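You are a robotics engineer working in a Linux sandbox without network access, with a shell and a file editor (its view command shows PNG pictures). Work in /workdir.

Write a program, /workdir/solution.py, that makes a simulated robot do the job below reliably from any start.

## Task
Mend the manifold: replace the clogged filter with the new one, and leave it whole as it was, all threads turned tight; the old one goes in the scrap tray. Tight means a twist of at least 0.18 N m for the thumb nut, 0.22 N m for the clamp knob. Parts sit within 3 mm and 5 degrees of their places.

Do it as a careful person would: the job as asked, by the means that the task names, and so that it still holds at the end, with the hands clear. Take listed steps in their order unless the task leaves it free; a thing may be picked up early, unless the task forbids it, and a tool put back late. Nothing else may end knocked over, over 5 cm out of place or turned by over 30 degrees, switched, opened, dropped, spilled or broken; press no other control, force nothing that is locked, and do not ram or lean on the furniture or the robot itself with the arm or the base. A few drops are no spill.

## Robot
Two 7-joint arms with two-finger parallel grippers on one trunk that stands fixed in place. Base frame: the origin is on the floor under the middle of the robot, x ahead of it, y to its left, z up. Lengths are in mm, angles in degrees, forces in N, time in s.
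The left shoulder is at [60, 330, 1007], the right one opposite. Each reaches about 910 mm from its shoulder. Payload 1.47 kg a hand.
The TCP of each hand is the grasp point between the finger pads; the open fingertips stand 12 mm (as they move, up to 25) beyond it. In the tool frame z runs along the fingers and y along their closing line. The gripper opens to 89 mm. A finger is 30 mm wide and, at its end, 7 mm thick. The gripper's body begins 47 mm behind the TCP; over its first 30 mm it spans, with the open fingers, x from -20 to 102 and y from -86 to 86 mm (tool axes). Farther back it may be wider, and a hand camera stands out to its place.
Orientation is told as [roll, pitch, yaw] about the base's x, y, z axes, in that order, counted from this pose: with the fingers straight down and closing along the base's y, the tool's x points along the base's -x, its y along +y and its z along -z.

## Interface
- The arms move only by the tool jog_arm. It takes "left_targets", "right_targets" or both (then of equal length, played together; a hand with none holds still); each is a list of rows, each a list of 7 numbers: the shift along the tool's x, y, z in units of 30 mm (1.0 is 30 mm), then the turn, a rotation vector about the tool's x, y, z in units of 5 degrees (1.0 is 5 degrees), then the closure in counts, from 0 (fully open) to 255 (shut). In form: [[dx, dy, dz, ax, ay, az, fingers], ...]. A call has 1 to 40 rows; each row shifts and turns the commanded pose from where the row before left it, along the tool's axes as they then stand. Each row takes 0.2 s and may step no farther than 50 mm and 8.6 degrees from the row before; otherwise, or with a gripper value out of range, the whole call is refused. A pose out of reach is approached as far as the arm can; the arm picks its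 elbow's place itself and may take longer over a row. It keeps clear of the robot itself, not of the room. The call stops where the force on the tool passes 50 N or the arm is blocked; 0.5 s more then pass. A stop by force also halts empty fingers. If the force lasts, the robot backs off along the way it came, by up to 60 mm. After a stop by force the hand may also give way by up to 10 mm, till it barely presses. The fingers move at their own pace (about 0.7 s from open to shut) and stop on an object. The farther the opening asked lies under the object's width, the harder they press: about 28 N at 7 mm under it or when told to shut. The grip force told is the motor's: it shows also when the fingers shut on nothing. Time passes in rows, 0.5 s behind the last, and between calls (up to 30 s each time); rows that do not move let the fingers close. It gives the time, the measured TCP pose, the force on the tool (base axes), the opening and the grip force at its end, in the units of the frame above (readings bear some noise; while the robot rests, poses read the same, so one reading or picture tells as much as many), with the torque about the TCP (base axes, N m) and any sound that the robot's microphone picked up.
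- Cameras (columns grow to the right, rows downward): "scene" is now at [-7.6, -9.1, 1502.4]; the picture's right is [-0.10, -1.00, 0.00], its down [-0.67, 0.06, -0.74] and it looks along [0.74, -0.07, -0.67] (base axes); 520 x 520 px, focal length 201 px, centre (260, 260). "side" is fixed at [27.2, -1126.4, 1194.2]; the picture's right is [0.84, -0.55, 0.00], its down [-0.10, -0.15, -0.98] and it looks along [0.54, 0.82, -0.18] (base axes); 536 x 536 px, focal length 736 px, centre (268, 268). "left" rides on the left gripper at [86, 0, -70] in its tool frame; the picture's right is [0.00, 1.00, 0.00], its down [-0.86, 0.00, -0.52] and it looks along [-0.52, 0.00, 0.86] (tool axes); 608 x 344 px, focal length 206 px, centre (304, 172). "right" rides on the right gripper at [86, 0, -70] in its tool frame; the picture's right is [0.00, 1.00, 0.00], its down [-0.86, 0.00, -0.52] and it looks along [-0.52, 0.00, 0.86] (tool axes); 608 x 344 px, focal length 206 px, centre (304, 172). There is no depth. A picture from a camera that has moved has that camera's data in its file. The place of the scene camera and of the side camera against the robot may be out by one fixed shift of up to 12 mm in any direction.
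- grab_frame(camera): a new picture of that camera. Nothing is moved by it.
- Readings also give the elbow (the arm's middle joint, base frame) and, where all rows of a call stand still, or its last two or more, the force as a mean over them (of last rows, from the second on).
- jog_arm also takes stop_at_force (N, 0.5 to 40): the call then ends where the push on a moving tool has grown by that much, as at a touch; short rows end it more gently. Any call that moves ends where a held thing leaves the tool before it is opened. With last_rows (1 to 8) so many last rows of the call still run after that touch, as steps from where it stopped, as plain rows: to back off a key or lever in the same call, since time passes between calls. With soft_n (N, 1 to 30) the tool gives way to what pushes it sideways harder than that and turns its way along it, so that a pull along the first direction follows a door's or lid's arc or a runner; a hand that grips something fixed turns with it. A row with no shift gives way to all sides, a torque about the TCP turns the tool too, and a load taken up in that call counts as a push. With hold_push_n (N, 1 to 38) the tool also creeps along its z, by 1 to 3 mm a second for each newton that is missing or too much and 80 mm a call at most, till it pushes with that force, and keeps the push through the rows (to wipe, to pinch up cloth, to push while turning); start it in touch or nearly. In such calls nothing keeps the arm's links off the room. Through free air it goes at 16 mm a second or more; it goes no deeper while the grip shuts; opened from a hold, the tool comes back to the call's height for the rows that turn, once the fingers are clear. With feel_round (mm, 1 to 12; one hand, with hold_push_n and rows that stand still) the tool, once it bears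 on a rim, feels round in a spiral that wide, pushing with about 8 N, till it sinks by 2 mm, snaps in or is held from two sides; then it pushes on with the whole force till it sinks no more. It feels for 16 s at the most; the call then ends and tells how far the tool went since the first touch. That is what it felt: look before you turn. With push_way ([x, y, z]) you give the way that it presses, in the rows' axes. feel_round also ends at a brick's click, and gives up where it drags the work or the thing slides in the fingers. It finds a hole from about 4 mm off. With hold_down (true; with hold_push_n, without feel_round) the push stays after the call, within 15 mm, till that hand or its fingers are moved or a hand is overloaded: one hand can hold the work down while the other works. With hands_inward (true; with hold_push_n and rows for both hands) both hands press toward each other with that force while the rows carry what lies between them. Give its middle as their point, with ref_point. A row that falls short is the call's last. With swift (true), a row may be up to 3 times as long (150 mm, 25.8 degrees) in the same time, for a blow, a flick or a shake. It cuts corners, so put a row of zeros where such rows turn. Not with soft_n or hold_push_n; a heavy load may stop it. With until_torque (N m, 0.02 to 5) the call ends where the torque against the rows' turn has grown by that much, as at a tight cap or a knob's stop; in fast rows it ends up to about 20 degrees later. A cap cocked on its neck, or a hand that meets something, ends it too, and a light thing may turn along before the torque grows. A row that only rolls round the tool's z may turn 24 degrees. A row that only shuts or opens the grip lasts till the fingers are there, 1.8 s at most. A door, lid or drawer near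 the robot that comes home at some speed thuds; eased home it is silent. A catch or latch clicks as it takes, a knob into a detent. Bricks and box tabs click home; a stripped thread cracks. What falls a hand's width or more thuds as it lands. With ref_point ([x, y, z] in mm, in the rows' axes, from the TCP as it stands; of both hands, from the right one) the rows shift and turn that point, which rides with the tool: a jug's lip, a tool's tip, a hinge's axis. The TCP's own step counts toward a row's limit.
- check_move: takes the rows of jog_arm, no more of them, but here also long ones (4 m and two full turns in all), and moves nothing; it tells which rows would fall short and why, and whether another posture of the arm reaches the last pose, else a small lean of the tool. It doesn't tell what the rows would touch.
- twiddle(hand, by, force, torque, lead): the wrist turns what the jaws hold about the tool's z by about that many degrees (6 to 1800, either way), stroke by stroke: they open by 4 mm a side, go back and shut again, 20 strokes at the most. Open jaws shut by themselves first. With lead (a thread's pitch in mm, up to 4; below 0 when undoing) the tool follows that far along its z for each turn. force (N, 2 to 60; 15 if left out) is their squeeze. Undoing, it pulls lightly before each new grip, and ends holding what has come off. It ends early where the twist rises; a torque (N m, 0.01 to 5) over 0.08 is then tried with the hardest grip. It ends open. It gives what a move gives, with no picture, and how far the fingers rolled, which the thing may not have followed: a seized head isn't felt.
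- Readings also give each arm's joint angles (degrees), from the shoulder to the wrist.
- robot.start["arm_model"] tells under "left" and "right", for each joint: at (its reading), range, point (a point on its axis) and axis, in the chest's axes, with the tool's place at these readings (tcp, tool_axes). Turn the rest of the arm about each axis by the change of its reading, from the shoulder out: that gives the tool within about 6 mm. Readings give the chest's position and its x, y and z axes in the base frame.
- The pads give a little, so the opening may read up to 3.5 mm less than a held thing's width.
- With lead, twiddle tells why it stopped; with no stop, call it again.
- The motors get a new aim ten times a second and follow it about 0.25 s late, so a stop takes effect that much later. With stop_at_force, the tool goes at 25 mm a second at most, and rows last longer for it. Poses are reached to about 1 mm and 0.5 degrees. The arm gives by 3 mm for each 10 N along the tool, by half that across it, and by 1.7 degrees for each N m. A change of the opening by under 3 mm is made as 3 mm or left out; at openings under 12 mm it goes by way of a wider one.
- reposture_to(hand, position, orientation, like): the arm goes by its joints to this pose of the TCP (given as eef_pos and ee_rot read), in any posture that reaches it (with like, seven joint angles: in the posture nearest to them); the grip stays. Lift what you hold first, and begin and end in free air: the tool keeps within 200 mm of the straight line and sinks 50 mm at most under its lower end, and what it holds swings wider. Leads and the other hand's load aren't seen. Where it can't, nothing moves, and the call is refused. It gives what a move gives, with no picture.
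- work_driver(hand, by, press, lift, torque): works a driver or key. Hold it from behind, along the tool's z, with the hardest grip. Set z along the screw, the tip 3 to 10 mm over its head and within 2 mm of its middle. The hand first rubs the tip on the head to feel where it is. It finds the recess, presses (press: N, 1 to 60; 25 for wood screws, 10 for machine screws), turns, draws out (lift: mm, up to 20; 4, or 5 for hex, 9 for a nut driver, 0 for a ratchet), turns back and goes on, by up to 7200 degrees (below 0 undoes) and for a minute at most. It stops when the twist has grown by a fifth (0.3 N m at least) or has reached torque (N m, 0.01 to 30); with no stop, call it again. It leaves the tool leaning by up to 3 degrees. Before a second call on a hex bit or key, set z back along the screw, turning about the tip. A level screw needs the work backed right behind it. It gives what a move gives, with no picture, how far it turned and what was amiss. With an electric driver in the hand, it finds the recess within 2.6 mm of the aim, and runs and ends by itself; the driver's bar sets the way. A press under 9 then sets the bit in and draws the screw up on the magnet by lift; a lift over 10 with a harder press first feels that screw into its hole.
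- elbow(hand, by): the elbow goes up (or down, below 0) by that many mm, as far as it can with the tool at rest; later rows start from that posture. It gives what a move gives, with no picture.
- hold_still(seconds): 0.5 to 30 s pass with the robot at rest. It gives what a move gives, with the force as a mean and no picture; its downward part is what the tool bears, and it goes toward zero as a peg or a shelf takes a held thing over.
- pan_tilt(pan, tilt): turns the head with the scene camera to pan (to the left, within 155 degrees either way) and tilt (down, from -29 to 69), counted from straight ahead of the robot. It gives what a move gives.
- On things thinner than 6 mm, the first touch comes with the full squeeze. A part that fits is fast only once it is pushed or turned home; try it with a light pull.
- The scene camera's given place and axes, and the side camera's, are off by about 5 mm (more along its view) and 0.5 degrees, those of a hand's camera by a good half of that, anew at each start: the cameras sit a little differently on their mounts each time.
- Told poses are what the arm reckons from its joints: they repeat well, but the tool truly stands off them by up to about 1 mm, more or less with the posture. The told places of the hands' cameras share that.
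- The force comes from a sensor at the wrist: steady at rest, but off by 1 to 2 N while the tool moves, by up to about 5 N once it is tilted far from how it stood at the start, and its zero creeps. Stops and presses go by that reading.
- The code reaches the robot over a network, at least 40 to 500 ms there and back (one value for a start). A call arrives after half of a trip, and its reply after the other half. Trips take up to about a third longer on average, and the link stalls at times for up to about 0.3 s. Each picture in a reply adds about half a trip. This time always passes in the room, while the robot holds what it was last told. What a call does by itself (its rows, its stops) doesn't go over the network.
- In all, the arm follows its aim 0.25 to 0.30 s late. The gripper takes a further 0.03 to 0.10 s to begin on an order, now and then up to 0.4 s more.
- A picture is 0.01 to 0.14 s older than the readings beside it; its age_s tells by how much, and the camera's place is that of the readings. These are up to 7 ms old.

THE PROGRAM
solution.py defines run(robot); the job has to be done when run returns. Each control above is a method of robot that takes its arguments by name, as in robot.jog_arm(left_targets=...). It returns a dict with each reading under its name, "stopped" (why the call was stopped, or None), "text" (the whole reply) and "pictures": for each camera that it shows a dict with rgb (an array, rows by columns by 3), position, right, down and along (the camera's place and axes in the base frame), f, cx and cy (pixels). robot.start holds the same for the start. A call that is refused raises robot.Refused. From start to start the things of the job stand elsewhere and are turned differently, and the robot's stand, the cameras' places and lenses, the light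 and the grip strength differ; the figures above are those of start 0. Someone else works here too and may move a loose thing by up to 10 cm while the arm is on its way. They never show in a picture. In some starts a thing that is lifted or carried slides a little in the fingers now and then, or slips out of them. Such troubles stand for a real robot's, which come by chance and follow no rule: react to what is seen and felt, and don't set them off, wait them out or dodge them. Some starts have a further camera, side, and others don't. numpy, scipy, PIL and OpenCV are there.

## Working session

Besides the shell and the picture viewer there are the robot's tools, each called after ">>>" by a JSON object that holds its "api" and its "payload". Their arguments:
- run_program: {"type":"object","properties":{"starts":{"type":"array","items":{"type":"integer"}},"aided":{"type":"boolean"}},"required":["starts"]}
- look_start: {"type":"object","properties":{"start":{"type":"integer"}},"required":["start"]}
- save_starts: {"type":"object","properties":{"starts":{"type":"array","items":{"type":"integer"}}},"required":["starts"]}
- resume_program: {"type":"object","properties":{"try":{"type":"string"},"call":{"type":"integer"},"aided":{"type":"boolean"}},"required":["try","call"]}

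Start 0 reads:
time_s: 0.0
left_eef_pos: [379.5, 95.3, 1169.9]
left_ee_rot: [0.0, -0.1, 0.0]
left_ft_force: [0.0, 0.0, 0.0]
left_moment: [0.0, 0.0, 0.0]
left_opening: 88.8
left_finger_force: 0.1
left_joint angles: [49.2, -12.8, -10.7, 96.7, -2.4, 95.9, -141.4]
left_elbow: [58.2, 348.0, 1304.1]
right_eef_pos: [406.6, -221.2, 1097.3]
right_ee_rot: [-0.1, -0.1, -0.1]
right_ft_force: [0.0, 0.0, 0.0]
right_moment: [0.0, 0.0, 0.0]
right_opening: 88.8
right_finger_force: 0.1
right_joint angles: [78.7, -34.6, -43.4, 116.1, -23.1, 90.4, -139.3]
right_elbow: [68.9, -469.0, 1270.0]
chest position: [0.1, 0.1, 1006.8]
chest axes: [[1.0, 0.0, 0.0], [0.0, 1.0, 0.0], [0.0, 0.0, 1.0]]
head pan, tilt: [-5.5, 42.3]
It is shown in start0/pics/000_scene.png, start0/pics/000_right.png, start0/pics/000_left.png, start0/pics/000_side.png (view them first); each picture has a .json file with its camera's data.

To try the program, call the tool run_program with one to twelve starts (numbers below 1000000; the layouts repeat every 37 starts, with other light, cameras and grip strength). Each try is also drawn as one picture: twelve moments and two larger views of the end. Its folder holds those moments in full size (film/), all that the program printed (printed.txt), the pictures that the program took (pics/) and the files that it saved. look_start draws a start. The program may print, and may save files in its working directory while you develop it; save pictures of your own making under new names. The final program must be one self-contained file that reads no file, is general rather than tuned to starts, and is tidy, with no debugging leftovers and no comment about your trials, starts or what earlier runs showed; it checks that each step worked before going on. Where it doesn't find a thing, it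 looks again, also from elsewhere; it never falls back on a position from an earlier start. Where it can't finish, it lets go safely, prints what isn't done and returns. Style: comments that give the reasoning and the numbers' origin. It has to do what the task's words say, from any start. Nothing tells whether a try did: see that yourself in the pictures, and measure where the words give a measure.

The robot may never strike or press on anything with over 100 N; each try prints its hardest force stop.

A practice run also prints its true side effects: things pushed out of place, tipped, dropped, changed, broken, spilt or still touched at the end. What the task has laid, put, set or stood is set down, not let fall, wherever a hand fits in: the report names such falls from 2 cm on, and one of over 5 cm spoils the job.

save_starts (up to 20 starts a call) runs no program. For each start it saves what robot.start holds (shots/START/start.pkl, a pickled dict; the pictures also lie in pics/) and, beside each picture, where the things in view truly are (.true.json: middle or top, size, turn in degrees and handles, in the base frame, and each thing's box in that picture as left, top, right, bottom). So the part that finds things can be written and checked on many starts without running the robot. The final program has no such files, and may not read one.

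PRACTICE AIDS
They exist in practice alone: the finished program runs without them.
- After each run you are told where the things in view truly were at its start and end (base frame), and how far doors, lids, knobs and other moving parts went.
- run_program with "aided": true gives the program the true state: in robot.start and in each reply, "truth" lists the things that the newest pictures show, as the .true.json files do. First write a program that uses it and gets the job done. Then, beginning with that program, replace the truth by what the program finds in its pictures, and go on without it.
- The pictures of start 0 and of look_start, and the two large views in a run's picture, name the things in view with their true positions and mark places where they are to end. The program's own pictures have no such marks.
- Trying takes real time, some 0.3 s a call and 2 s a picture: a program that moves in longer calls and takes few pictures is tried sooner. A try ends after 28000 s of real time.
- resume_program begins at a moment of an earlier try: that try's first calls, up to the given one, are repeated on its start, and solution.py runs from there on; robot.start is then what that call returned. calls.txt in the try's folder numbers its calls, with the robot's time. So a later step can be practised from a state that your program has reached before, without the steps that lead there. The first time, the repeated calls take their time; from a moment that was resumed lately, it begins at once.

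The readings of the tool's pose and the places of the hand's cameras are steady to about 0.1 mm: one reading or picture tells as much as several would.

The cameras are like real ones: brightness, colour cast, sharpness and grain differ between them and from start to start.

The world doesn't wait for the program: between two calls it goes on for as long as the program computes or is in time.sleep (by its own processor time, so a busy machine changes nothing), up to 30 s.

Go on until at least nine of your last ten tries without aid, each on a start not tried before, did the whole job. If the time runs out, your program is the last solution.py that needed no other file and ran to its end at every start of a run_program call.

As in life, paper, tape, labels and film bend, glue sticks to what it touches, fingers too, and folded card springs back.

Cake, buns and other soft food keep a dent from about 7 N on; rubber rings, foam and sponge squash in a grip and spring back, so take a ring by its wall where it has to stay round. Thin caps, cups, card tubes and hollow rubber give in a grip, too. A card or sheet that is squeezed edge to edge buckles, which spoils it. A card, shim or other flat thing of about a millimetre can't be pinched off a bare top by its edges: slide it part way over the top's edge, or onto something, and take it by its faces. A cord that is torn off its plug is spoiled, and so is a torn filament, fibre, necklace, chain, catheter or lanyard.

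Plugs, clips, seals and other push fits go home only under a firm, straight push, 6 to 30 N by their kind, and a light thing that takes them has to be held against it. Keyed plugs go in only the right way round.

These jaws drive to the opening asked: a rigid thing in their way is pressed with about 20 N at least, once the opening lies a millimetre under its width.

```bash
cd /workdir; ls -laR . | head -50; cat start0/pics/*.json | head -200; nproc; free -g; python3 -V; python3 -c "import cv2,scipy,numpy;print(cv2.__version__,scipy.__version__,numpy.__version__)"
```

```text
.:
total 16
drwxr-xr-x  4 agent agent 4096 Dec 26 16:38 .
drwxr-xr-x 22 root  root  4096 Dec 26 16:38 ..
drwxr-xr-x  2 agent agent 4096 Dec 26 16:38 pics
drwxr-xr-x  3 agent agent 4096 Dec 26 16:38 start0

./pics:
total 8
drwxr-xr-x 2 agent agent 4096 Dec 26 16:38 .
drwxr-xr-x 4 agent agent 4096 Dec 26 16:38 ..

./start0:
total 12
drwxr-xr-x 3 agent agent 4096 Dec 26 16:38 .
drwxr-xr-x 4 agent agent 4096 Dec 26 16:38 ..
drwxr-xr-x 2 agent agent 4096 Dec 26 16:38 pics

./start0/pics:
total 1384
drwxr-xr-x 2 agent agent   4096 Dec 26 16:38 .
drwxr-xr-x 3 agent agent   4096 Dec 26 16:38 ..
-rw-r--r-- 1 agent agent    190 Jan  1  1970 000_left.json
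-rw-r--r-- 1 agent agent 316237 Jan  1  1970 000_left.png
-rw-r--r-- 1 agent agent    195 Jan  1  1970 000_right.json
-rw-r--r-- 1 agent agent 275303 Jan  1  1970 000_right.png
-rw-r--r-- 1 agent agent    193 Jan  1  1970 000_scene.json
-rw-r--r-- 1 agent agent 378347 Jan  1  1970 000_scene.png
-rw-r--r-- 1 agent agent    195 Jan  1  1970 000_side.json
-rw-r--r-- 1 agent agent 409745 Jan  1  1970 000_side.png
{"position": [292.6, 95.4, 1239.4], "right": [-0.0007, 1.0, -0.0016], "down": [0.8542, 0.0015, 0.52], "along": [0.52, -0.0011, -0.8542], "f": 205.9, "cx": 304.0, "cy": 172.0, "age_s": 0.047}{"position": [319.6, -220.9, 1168.2], "right": [0.0013, 1.0, -0.0033], "down": [0.8537, 0.0006, 0.5208], "along": [0.5208, -0.0035, -0.8537], "f": 205.9, "cx": 304.0, "cy": 172.0, "age_s": 0.023}{"position": [-7.6, -9.1, 1502.4], "right": [-0.096, -0.9954, 0.0], "down": [-0.6704, 0.0647, -0.7391], "along": [0.7357, -0.071, -0.6736], "f": 201.3, "cx": 260.0, "cy": 260.0, "age_s": 0.034}{"position": [27.2, -1126.4, 1194.2], "right": [0.8364, -0.5481, 0.0], "down": [-0.1006, -0.1535, -0.983], "along": [0.5388, 0.8222, -0.1835], "f": 736.3, "cx": 268.0, "cy": 268.0, "age_s": 0.06}2
               total        used        free      shared  buff/cache   available
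Mem:               3           0           3           0           0           3
Swap:              0           0           0
Python 3.13.15
4.12.0 1.16.1 2.3.5
```

View /workdir/start0/pics/000_scene.png

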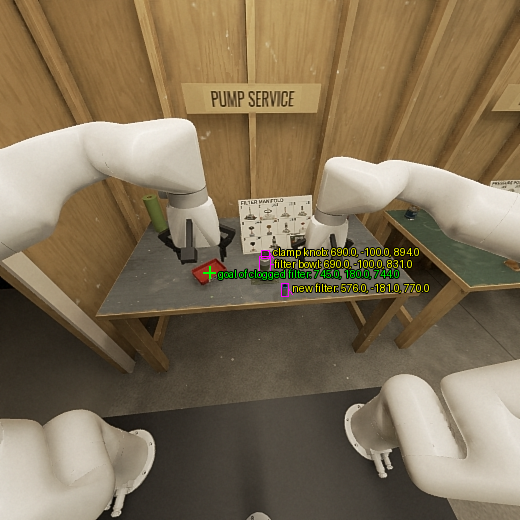

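View /workdir/start0/pics/000_right.png

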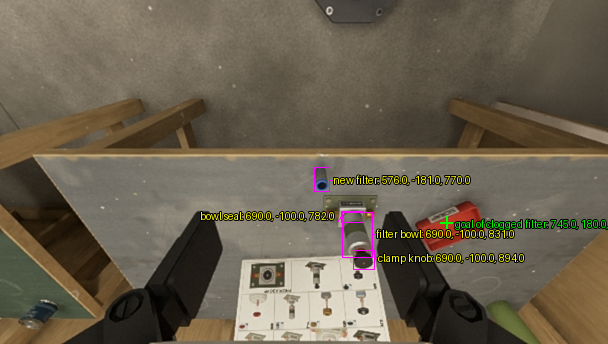

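View /workdir/start0/pics/000_left.png

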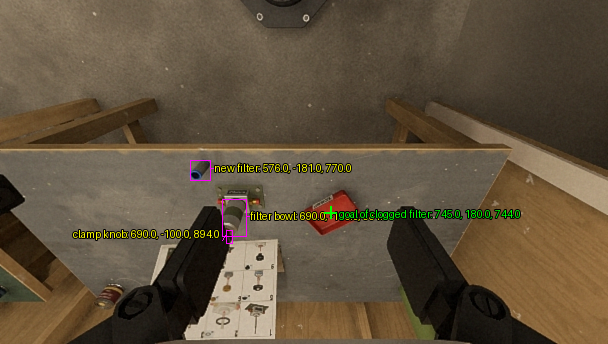

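View /workdir/start0/pics/000_side.png

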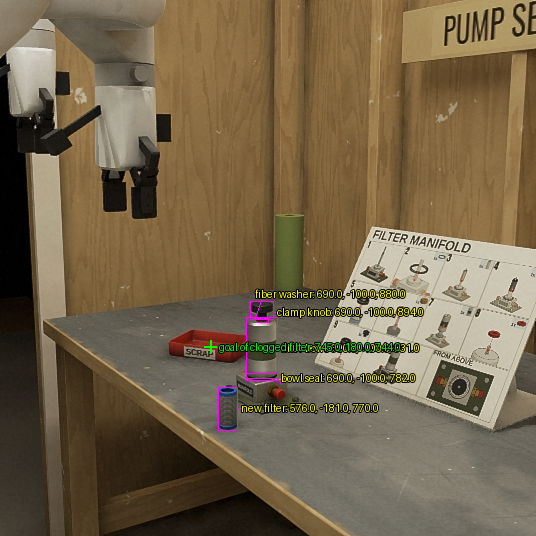

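>>> {"api": "save_starts", "payload": {"starts": [0,1,2,3,4,5,6,7,8,9,10,11,12,13,14,15,16,17,18,19]}}

```text
shots/0: start.pkl, pics/000_scene.true.json, pics/000_right.true.json, pics/000_left.true.json, pics/000_side.true.json
shots/1: start.pkl, pics/000_scene.true.json, pics/000_right.true.json, pics/000_left.true.json, pics/000_side.true.json
shots/2: start.pkl, pics/000_scene.true.json, pics/000_right.true.json, pics/000_left.true.json, pics/000_side.true.json
shots/3: start.pkl, pics/000_scene.true.json, pics/000_right.true.json, pics/000_left.true.json, pics/000_side.true.json
shots/4: start.pkl, pics/000_scene.true.json, pics/000_right.true.json, pics/000_left.true.json, pics/000_side.true.json
shots/5: start.pkl, pics/000_scene.true.json, pics/000_right.true.json, pics/000_left.true.json, pics/000_side.true.json
shots/6: start.pkl, pics/000_scene.true.json, pics/000_right.true.json, pics/000_left.true.json, pics/000_side.true.json
shots/7: start.pkl, pics/000_scene.true.json, pics/000_right.true.json, pics/000_left.true.json, pics/000_side.true.json
shots/8: start.pkl, pics/000_scene.true.json, pics/000_right.true.json, pics/000_left.true.json, pics/000_side.true.json
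shots/9: start.pkl, pics/000_scene.true.json, pics/000_right.true.json, pics/000_left.true.json, pics/000_side.true.json
shots/10: start.pkl, pics/000_scene.true.json, pics/000_right.true.json, pics/000_left.true.json, pics/000_side.true.json
shots/11: start.pkl, pics/000_scene.true.json, pics/000_right.true.json, pics/000_left.true.json, pics/000_side.true.json
shots/12: start.pkl, pics/000_scene.true.json, pics/000_right.true.json, pics/000_left.true.json, pics/000_side.true.json
shots/13: start.pkl, pics/000_scene.true.json, pics/000_right.true.json, pics/000_left.true.json, pics/000_side.true.json
shots/14: start.pkl, pics/000_scene.true.json, pics/000_right.true.json, pics/000_left.true.json, pics/000_side.true.json
shots/15: start.pkl, pics/000_scene.true.json, pics/000_right.true.json, pics/000_left.true.json, pics/000_side.true.json
shots/16: start.pkl, pics/000_scene.true.json, pics/000_right.true.json, pics/000_left.true.json, pics/000_side.true.json
shots/17: start.pkl, pics/000_scene.true.json, pics/000_right.true.json, pics/000_left.true.json, pics/000_side.true.json
shots/18: start.pkl, pics/000_scene.true.json, pics/000_right.true.json, pics/000_left.true.json, pics/000_side.true.json
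shots/19: start.pkl, pics/000_scene.true.json, pics/000_right.true.json, pics/000_left.true.json, pics/000_side.true.json
```

>>> {"api": "save_starts", "payload": {"starts": [20,21,22,23,24,25,26,27,28,29,30,31,32,33,34,35,36]}}

```text
shots/20: start.pkl, pics/000_scene.true.json, pics/000_right.true.json, pics/000_left.true.json, pics/000_side.true.json
shots/21: start.pkl, pics/000_scene.true.json, pics/000_right.true.json, pics/000_left.true.json, pics/000_side.true.json
shots/22: start.pkl, pics/000_scene.true.json, pics/000_right.true.json, pics/000_left.true.json, pics/000_side.true.json
shots/23: start.pkl, pics/000_scene.true.json, pics/000_right.true.json, pics/000_left.true.json, pics/000_side.true.json
shots/24: start.pkl, pics/000_scene.true.json, pics/000_right.true.json, pics/000_left.true.json, pics/000_side.true.json
shots/25: start.pkl, pics/000_scene.true.json, pics/000_right.true.json, pics/000_left.true.json, pics/000_side.true.json
shots/26: start.pkl, pics/000_scene.true.json, pics/000_right.true.json, pics/000_left.true.json, pics/000_side.true.json
shots/27: start.pkl, pics/000_scene.true.json, pics/000_right.true.json, pics/000_left.true.json, pics/000_side.true.json
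shots/28: start.pkl, pics/000_scene.true.json, pics/000_right.true.json, pics/000_left.true.json, pics/000_side.true.json
shots/29: start.pkl, pics/000_scene.true.json, pics/000_right.true.json, pics/000_left.true.json, pics/000_side.true.json
shots/30: start.pkl, pics/000_scene.true.json, pics/000_right.true.json, pics/000_left.true.json, pics/000_side.true.json
shots/31: start.pkl, pics/000_scene.true.json, pics/000_right.true.json, pics/000_left.true.json, pics/000_side.true.json
shots/32: start.pkl, pics/000_scene.true.json, pics/000_right.true.json, pics/000_left.true.json, pics/000_side.true.json
shots/33: start.pkl, pics/000_scene.true.json, pics/000_right.true.json, pics/000_left.true.json, pics/000_side.true.json
shots/34: start.pkl, pics/000_scene.true.json, pics/000_right.true.json, pics/000_left.true.json, pics/000_side.true.json
shots/35: start.pkl, pics/000_scene.true.json, pics/000_right.true.json, pics/000_left.true.json, pics/000_side.true.json
shots/36: start.pkl, pics/000_scene.true.json, pics/000_right.true.json, pics/000_left.true.json, pics/000_side.true.json
```

```bash
cd /workdir; ls -R shots/0; for f in shots/0/pics/*.true.json; do echo $f; cat $f; echo; done; python3 -c "
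import pickle
d=pickle.load(open('shots/0/start.pkl','rb'))
for k,v in d.items():
    if k=='pictures':
        for c,p in v.items(): print(c,{a:(b.shape if hasattr(b,'shape') and a=='rgb' else b) for a,b in p.items()})
    else: print(k,repr(v))
"
```

```text
shots/0:
pics
start.pkl

shots/0/pics:
000_left.json
000_left.png
000_left.true.json
000_right.json
000_right.png
000_right.true.json
000_scene.json
000_scene.png
000_scene.true.json
000_side.json
000_side.png
000_side.true.json
shots/0/pics/000_left.true.json
{"time_s": 0.0, "things": [{"name": "bowl seal", "centre": [690.0, -100.0, 782.0], "size": [54.0, 54.0, 4.0], "yaw": -90.0, "tilt": 0, "foot_top_z": [780.0, 784.0]}, {"name": "new filter", "centre": [576.0, -181.0, 770.0], "size": [28.0, 28.0, 60.0], "yaw": -146.0, "tilt": 0, "foot_top_z": [740.0, 800.0], "box": [190, 160, 210, 180]}, {"name": "filter bowl", "centre": [690.0, -100.0, 831.0], "size": [51.0, 51.0, 94.0], "yaw": -90.0, "tilt": 0, "foot_top_z": [784.0, 878.0], "box": [222, 199, 246, 236]}, {"name": "fiber washer", "centre": [690.0, -100.0, 880.0], "size": [22.0, 22.0, 4.0], "yaw": -90.0, "tilt": 0, "foot_top_z": [878.0, 882.0]}, {"name": "clamp knob", "centre": [690.0, -100.0, 894.0], "size": [38.0, 38.0, 25.0], "yaw": -90.0, "tilt": 0, "foot_top_z": [882.0, 907.0], "box": [226, 230, 232, 243]}, {"name": "scrap", "top": [745.0, 180.0, 744.0], "size": [144.0, 104.0], "yaw": -55.0}]}
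shots/0/pics/000_right.true.json
{"time_s": 0.0, "things": [{"name": "bowl seal", "centre": [690.0, -100.0, 782.0], "size": [54.0, 54.0, 4.0], "yaw": -90.0, "tilt": 0, "foot_top_z": [780.0, 784.0], "box": [341, 211, 363, 222]}, {"name": "new filter", "centre": [576.0, -181.0, 770.0], "size": [28.0, 28.0, 60.0], "yaw": -146.0, "tilt": 0, "foot_top_z": [740.0, 800.0], "box": [314, 167, 329, 191]}, {"name": "filter bowl", "centre": [690.0, -100.0, 831.0], "size": [51.0, 51.0, 94.0], "yaw": -90.0, "tilt": 0, "foot_top_z": [784.0, 878.0], "box": [342, 212, 372, 257]}, {"name": "fiber washer", "centre": [690.0, -100.0, 880.0], "size": [22.0, 22.0, 4.0], "yaw": -90.0, "tilt": 0, "foot_top_z": [878.0, 882.0]}, {"name": "clamp knob", "centre": [690.0, -100.0, 894.0], "size": [38.0, 38.0, 25.0], "yaw": -90.0, "tilt": 0, "foot_top_z": [882.0, 907.0], "box": [353, 250, 374, 269]}, {"name": "scrap", "top": [745.0, 180.0, 744.0], "size": [144.0, 104.0], "yaw": -55.0}]}
shots/0/pics/000_scene.true.json
{"time_s": 0.0, "things": [{"name": "bowl seal", "centre": [690.0, -100.0, 782.0], "size": [54.0, 54.0, 4.0], "yaw": -90.0, "tilt": 0, "foot_top_z": [780.0, 784.0]}, {"name": "new filter", "centre": [576.0, -181.0, 770.0], "size": [28.0, 28.0, 60.0], "yaw": -146.0, "tilt": 0, "foot_top_z": [740.0, 800.0], "box": [281, 283, 288, 296]}, {"name": "filter bowl", "centre": [690.0, -100.0, 831.0], "size": [51.0, 51.0, 94.0], "yaw": -90.0, "tilt": 0, "foot_top_z": [784.0, 878.0], "box": [259, 256, 270, 275]}, {"name": "fiber washer", "centre": [690.0, -100.0, 880.0], "size": [22.0, 22.0, 4.0], "yaw": -90.0, "tilt": 0, "foot_top_z": [878.0, 882.0]}, {"name": "clamp knob", "centre": [690.0, -100.0, 894.0], "size": [38.0, 38.0, 25.0], "yaw": -90.0, "tilt": 0, "foot_top_z": [882.0, 907.0], "box": [261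, 250, 269, 258]}, {"name": "scrap", "top": [745.0, 180.0, 744.0], "size": [144.0, 104.0], "yaw": -55.0}]}
shots/0/pics/000_side.true.json
{"time_s": 0.0, "things": [{"name": "bowl seal", "centre": [690.0, -100.0, 782.0], "size": [54.0, 54.0, 4.0], "yaw": -90.0, "tilt": 0, "foot_top_z": [780.0, 784.0], "box": [246, 373, 277, 380]}, {"name": "new filter", "centre": [576.0, -181.0, 770.0], "size": [28.0, 28.0, 60.0], "yaw": -146.0, "tilt": 0, "foot_top_z": [740.0, 800.0], "box": [218, 387, 237, 430]}, {"name": "filter bowl", "centre": [690.0, -100.0, 831.0], "size": [51.0, 51.0, 94.0], "yaw": -90.0, "tilt": 0, "foot_top_z": [784.0, 878.0], "box": [246, 317, 277, 378]}, {"name": "fiber washer", "centre": [690.0, -100.0, 880.0], "size": [22.0, 22.0, 4.0], "yaw": -90.0, "tilt": 0, "foot_top_z": [878.0, 882.0], "box": [255, 318, 268, 322]}, {"name": "clamp knob", "centre": [690.0, -100.0, 894.0], "size": [38.0, 38.0, 25.0], "yaw": -90.0, "tilt": 0, "foot_top_z": [882.0, 907.0], "box": [250, 301, 273, 319]}, {"name": "scrap", "top": [745.0, 180.0, 744.0], "size": [144.0, 104.0], "yaw": -55.0}]}
stopped None
text 'time_s: 0.0\nleft_eef_pos: [379.5, 95.3, 1169.9]\nleft_ee_rot: [0.0, -0.1, 0.0]\nleft_ft_force: [0.0, 0.0, 0.0]\nleft_moment: [0.0, 0.0, 0.0]\nleft_opening: 88.8\nleft_finger_force: 0.1\nleft_joint angles: [49.2, -12.8, -10.7, 96.7, -2.4, 95.9, -141.4]\nleft_elbow: [58.2, 348.0, 1304.1]\nright_eef_pos: [406.6, -221.2, 1097.3]\nright_ee_rot: [-0.1, -0.1, -0.1]\nright_ft_force: [0.0, 0.0, 0.0]\nright_moment: [0.0, 0.0, 0.0]\nright_opening: 88.8\nright_finger_force: 0.1\nright_joint angles: [78.7, -34.6, -43.4, 116.1, -23.1, 90.4, -139.3]\nright_elbow: [68.9, -469.0, 1270.0]\nchest position: [0.1, 0.1, 1006.8]\nchest axes: [[1.0, 0.0, 0.0], [0.0, 1.0, 0.0], [0.0, 0.0, 1.0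]]\nhead pan, tilt: [-5.5, 42.3]'
time_s 0.0
left_eef_pos [379.5, 95.3, 1169.9]
left_ee_rot [0.0, -0.1, 0.0]
left_ft_force [0.0, 0.0, 0.0]
left_moment [0.0, 0.0, 0.0]
left_opening 88.8
left_finger_force 0.1
left_joint angles [49.2, -12.8, -10.7, 96.7, -2.4, 95.9, -141.4]
left_elbow [58.2, 348.0, 1304.1]
right_eef_pos [406.6, -221.2, 1097.3]
right_ee_rot [-0.1, -0.1, -0.1]
right_ft_force [0.0, 0.0, 0.0]
right_moment [0.0, 0.0, 0.0]
right_opening 88.8
right_finger_force 0.1
right_joint angles [78.7, -34.6, -43.4, 116.1, -23.1, 90.4, -139.3]
right_elbow [68.9, -469.0, 1270.0]
chest position [0.1, 0.1, 1006.8]
chest axes [[1.0, 0.0, 0.0], [0.0, 1.0, 0.0], [0.0, 0.0, 1.0]]
head pan, tilt [-5.5, 42.3]
scene {'position': array([  -7.6,   -9.1, 1502.4]), 'right': array([-0.096 , -0.9954,  0.    ]), 'down': array([-0.6704,  0.0647, -0.7391]), 'along': array([ 0.7357, -0.071 , -0.6736]), 'f': 201.3, 'cx': 260.0, 'cy': 260.0, 'age_s': 0.034, 'rgb': (520, 520, 3)}
right {'position': array([ 319.6, -220.9, 1168.2]), 'right': array([ 0.0013,  1.    , -0.0033]), 'down': array([8.537e-01, 6.000e-04, 5.208e-01]), 'along': array([ 0.5208, -0.0035, -0.8537]), 'f': 205.9, 'cx': 304.0, 'cy': 172.0, 'age_s': 0.023, 'rgb': (344, 608, 3)}
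left {'position': array([ 292.6,   95.4, 1239.4]), 'right': array([-7.0e-04,  1.0e+00, -1.6e-03]), 'down': array([0.8542, 0.0015, 0.52  ]), 'along': array([ 0.52  , -0.0011, -0.8542]), 'f': 205.9, 'cx': 304.0, 'cy': 172.0, 'age_s': 0.047, 'rgb': (344, 608, 3)}
side {'position': array([   27.2, -1126.4,  1194.2]), 'right': array([ 0.8364, -0.5481,  0.    ]), 'down': array([-0.1006, -0.1535, -0.983 ]), 'along': array([ 0.5388,  0.8222, -0.1835]), 'f': 736.3, 'cx': 268.0, 'cy': 268.0, 'age_s': 0.06, 'rgb': (536, 536, 3)}
arm_model {'left': {'at': [49.24, -12.84, -10.7, 96.68, -2.4, 95.88, -141.43], 'range': [[-175.0, 175.0], [-116.0, 118.0], [-175.0, 175.0], [-3.0, 181.0], [-175.0, 175.0], [-95.0, 178.0], [-175.0, 175.0]], 'point': [[60.0, 330.0, 0.0], [60.0, 330.0, 0.0], [17.5, 379.3, 285.7], [57.7, 347.6, 297.1], [319.9, 142.8, 409.6], [319.9, 142.8, 409.6], [379.4, 95.4, 312.7]], 'axis': [[0.0, 0.0, -1.0], [0.7574, 0.6529, 0.0], [0.1451, -0.1683, -0.975], [0.6261, 0.7787, -0.0413], [-0.7778, 0.6199, -0.1035], [0.6232, 0.7821, 0.0004], [-0.0011, 0.0003, 1.0]], 'slides': [False, False, False, False, False, False, False], 'tcp': [379.6, 95.3, 162.9], 'tool_axes': [[-1.0, -0.0002, -0.0011], [-0.0002, 1.0, -0.0003], [0.0011, -0.0003, -1.0]]}, 'right': {'at': [78.66, -34.61, -43.41, 116.1, -23.13, 90.45, -139.34], 'range': [[-175.0, 175.0], [-116.0, 118.0], [-175.0, 175.0], [-3.0, 181.0], [-175.0, 175.0], [-95.0, 178.0], [-175.0, 175.0]], 'point': [[60.0, -330.0, 0.0], [60.0, -330.0, 0.0], [27.3, -493.2, 241.1], [68.8, -469.5, 262.8], [348.2, -270.2, 337.0], [348.2, -270.2, 337.0], [406.2, -220.9, 240.1]], 'axis': [[0.0, 0.0, 1.0], [-0.9805, 0.1966, 0.0], [-0.1117, -0.5569, 0.823], [-0.6011, 0.6973, 0.3903], [0.7597, 0.6502, 0.0084], [-0.6502, 0.7598, -0.0027], [0.0022, -0.0016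, -1.0]], 'slides': [False, False, False, False, False, False, False], 'tcp': [406.5, -221.2, 90.3], 'tool_axes': [[-1.0, 0.0017, -0.0022], [0.0017, 1.0, -0.0016], [0.0022, -0.0016, -1.0]]}}
```

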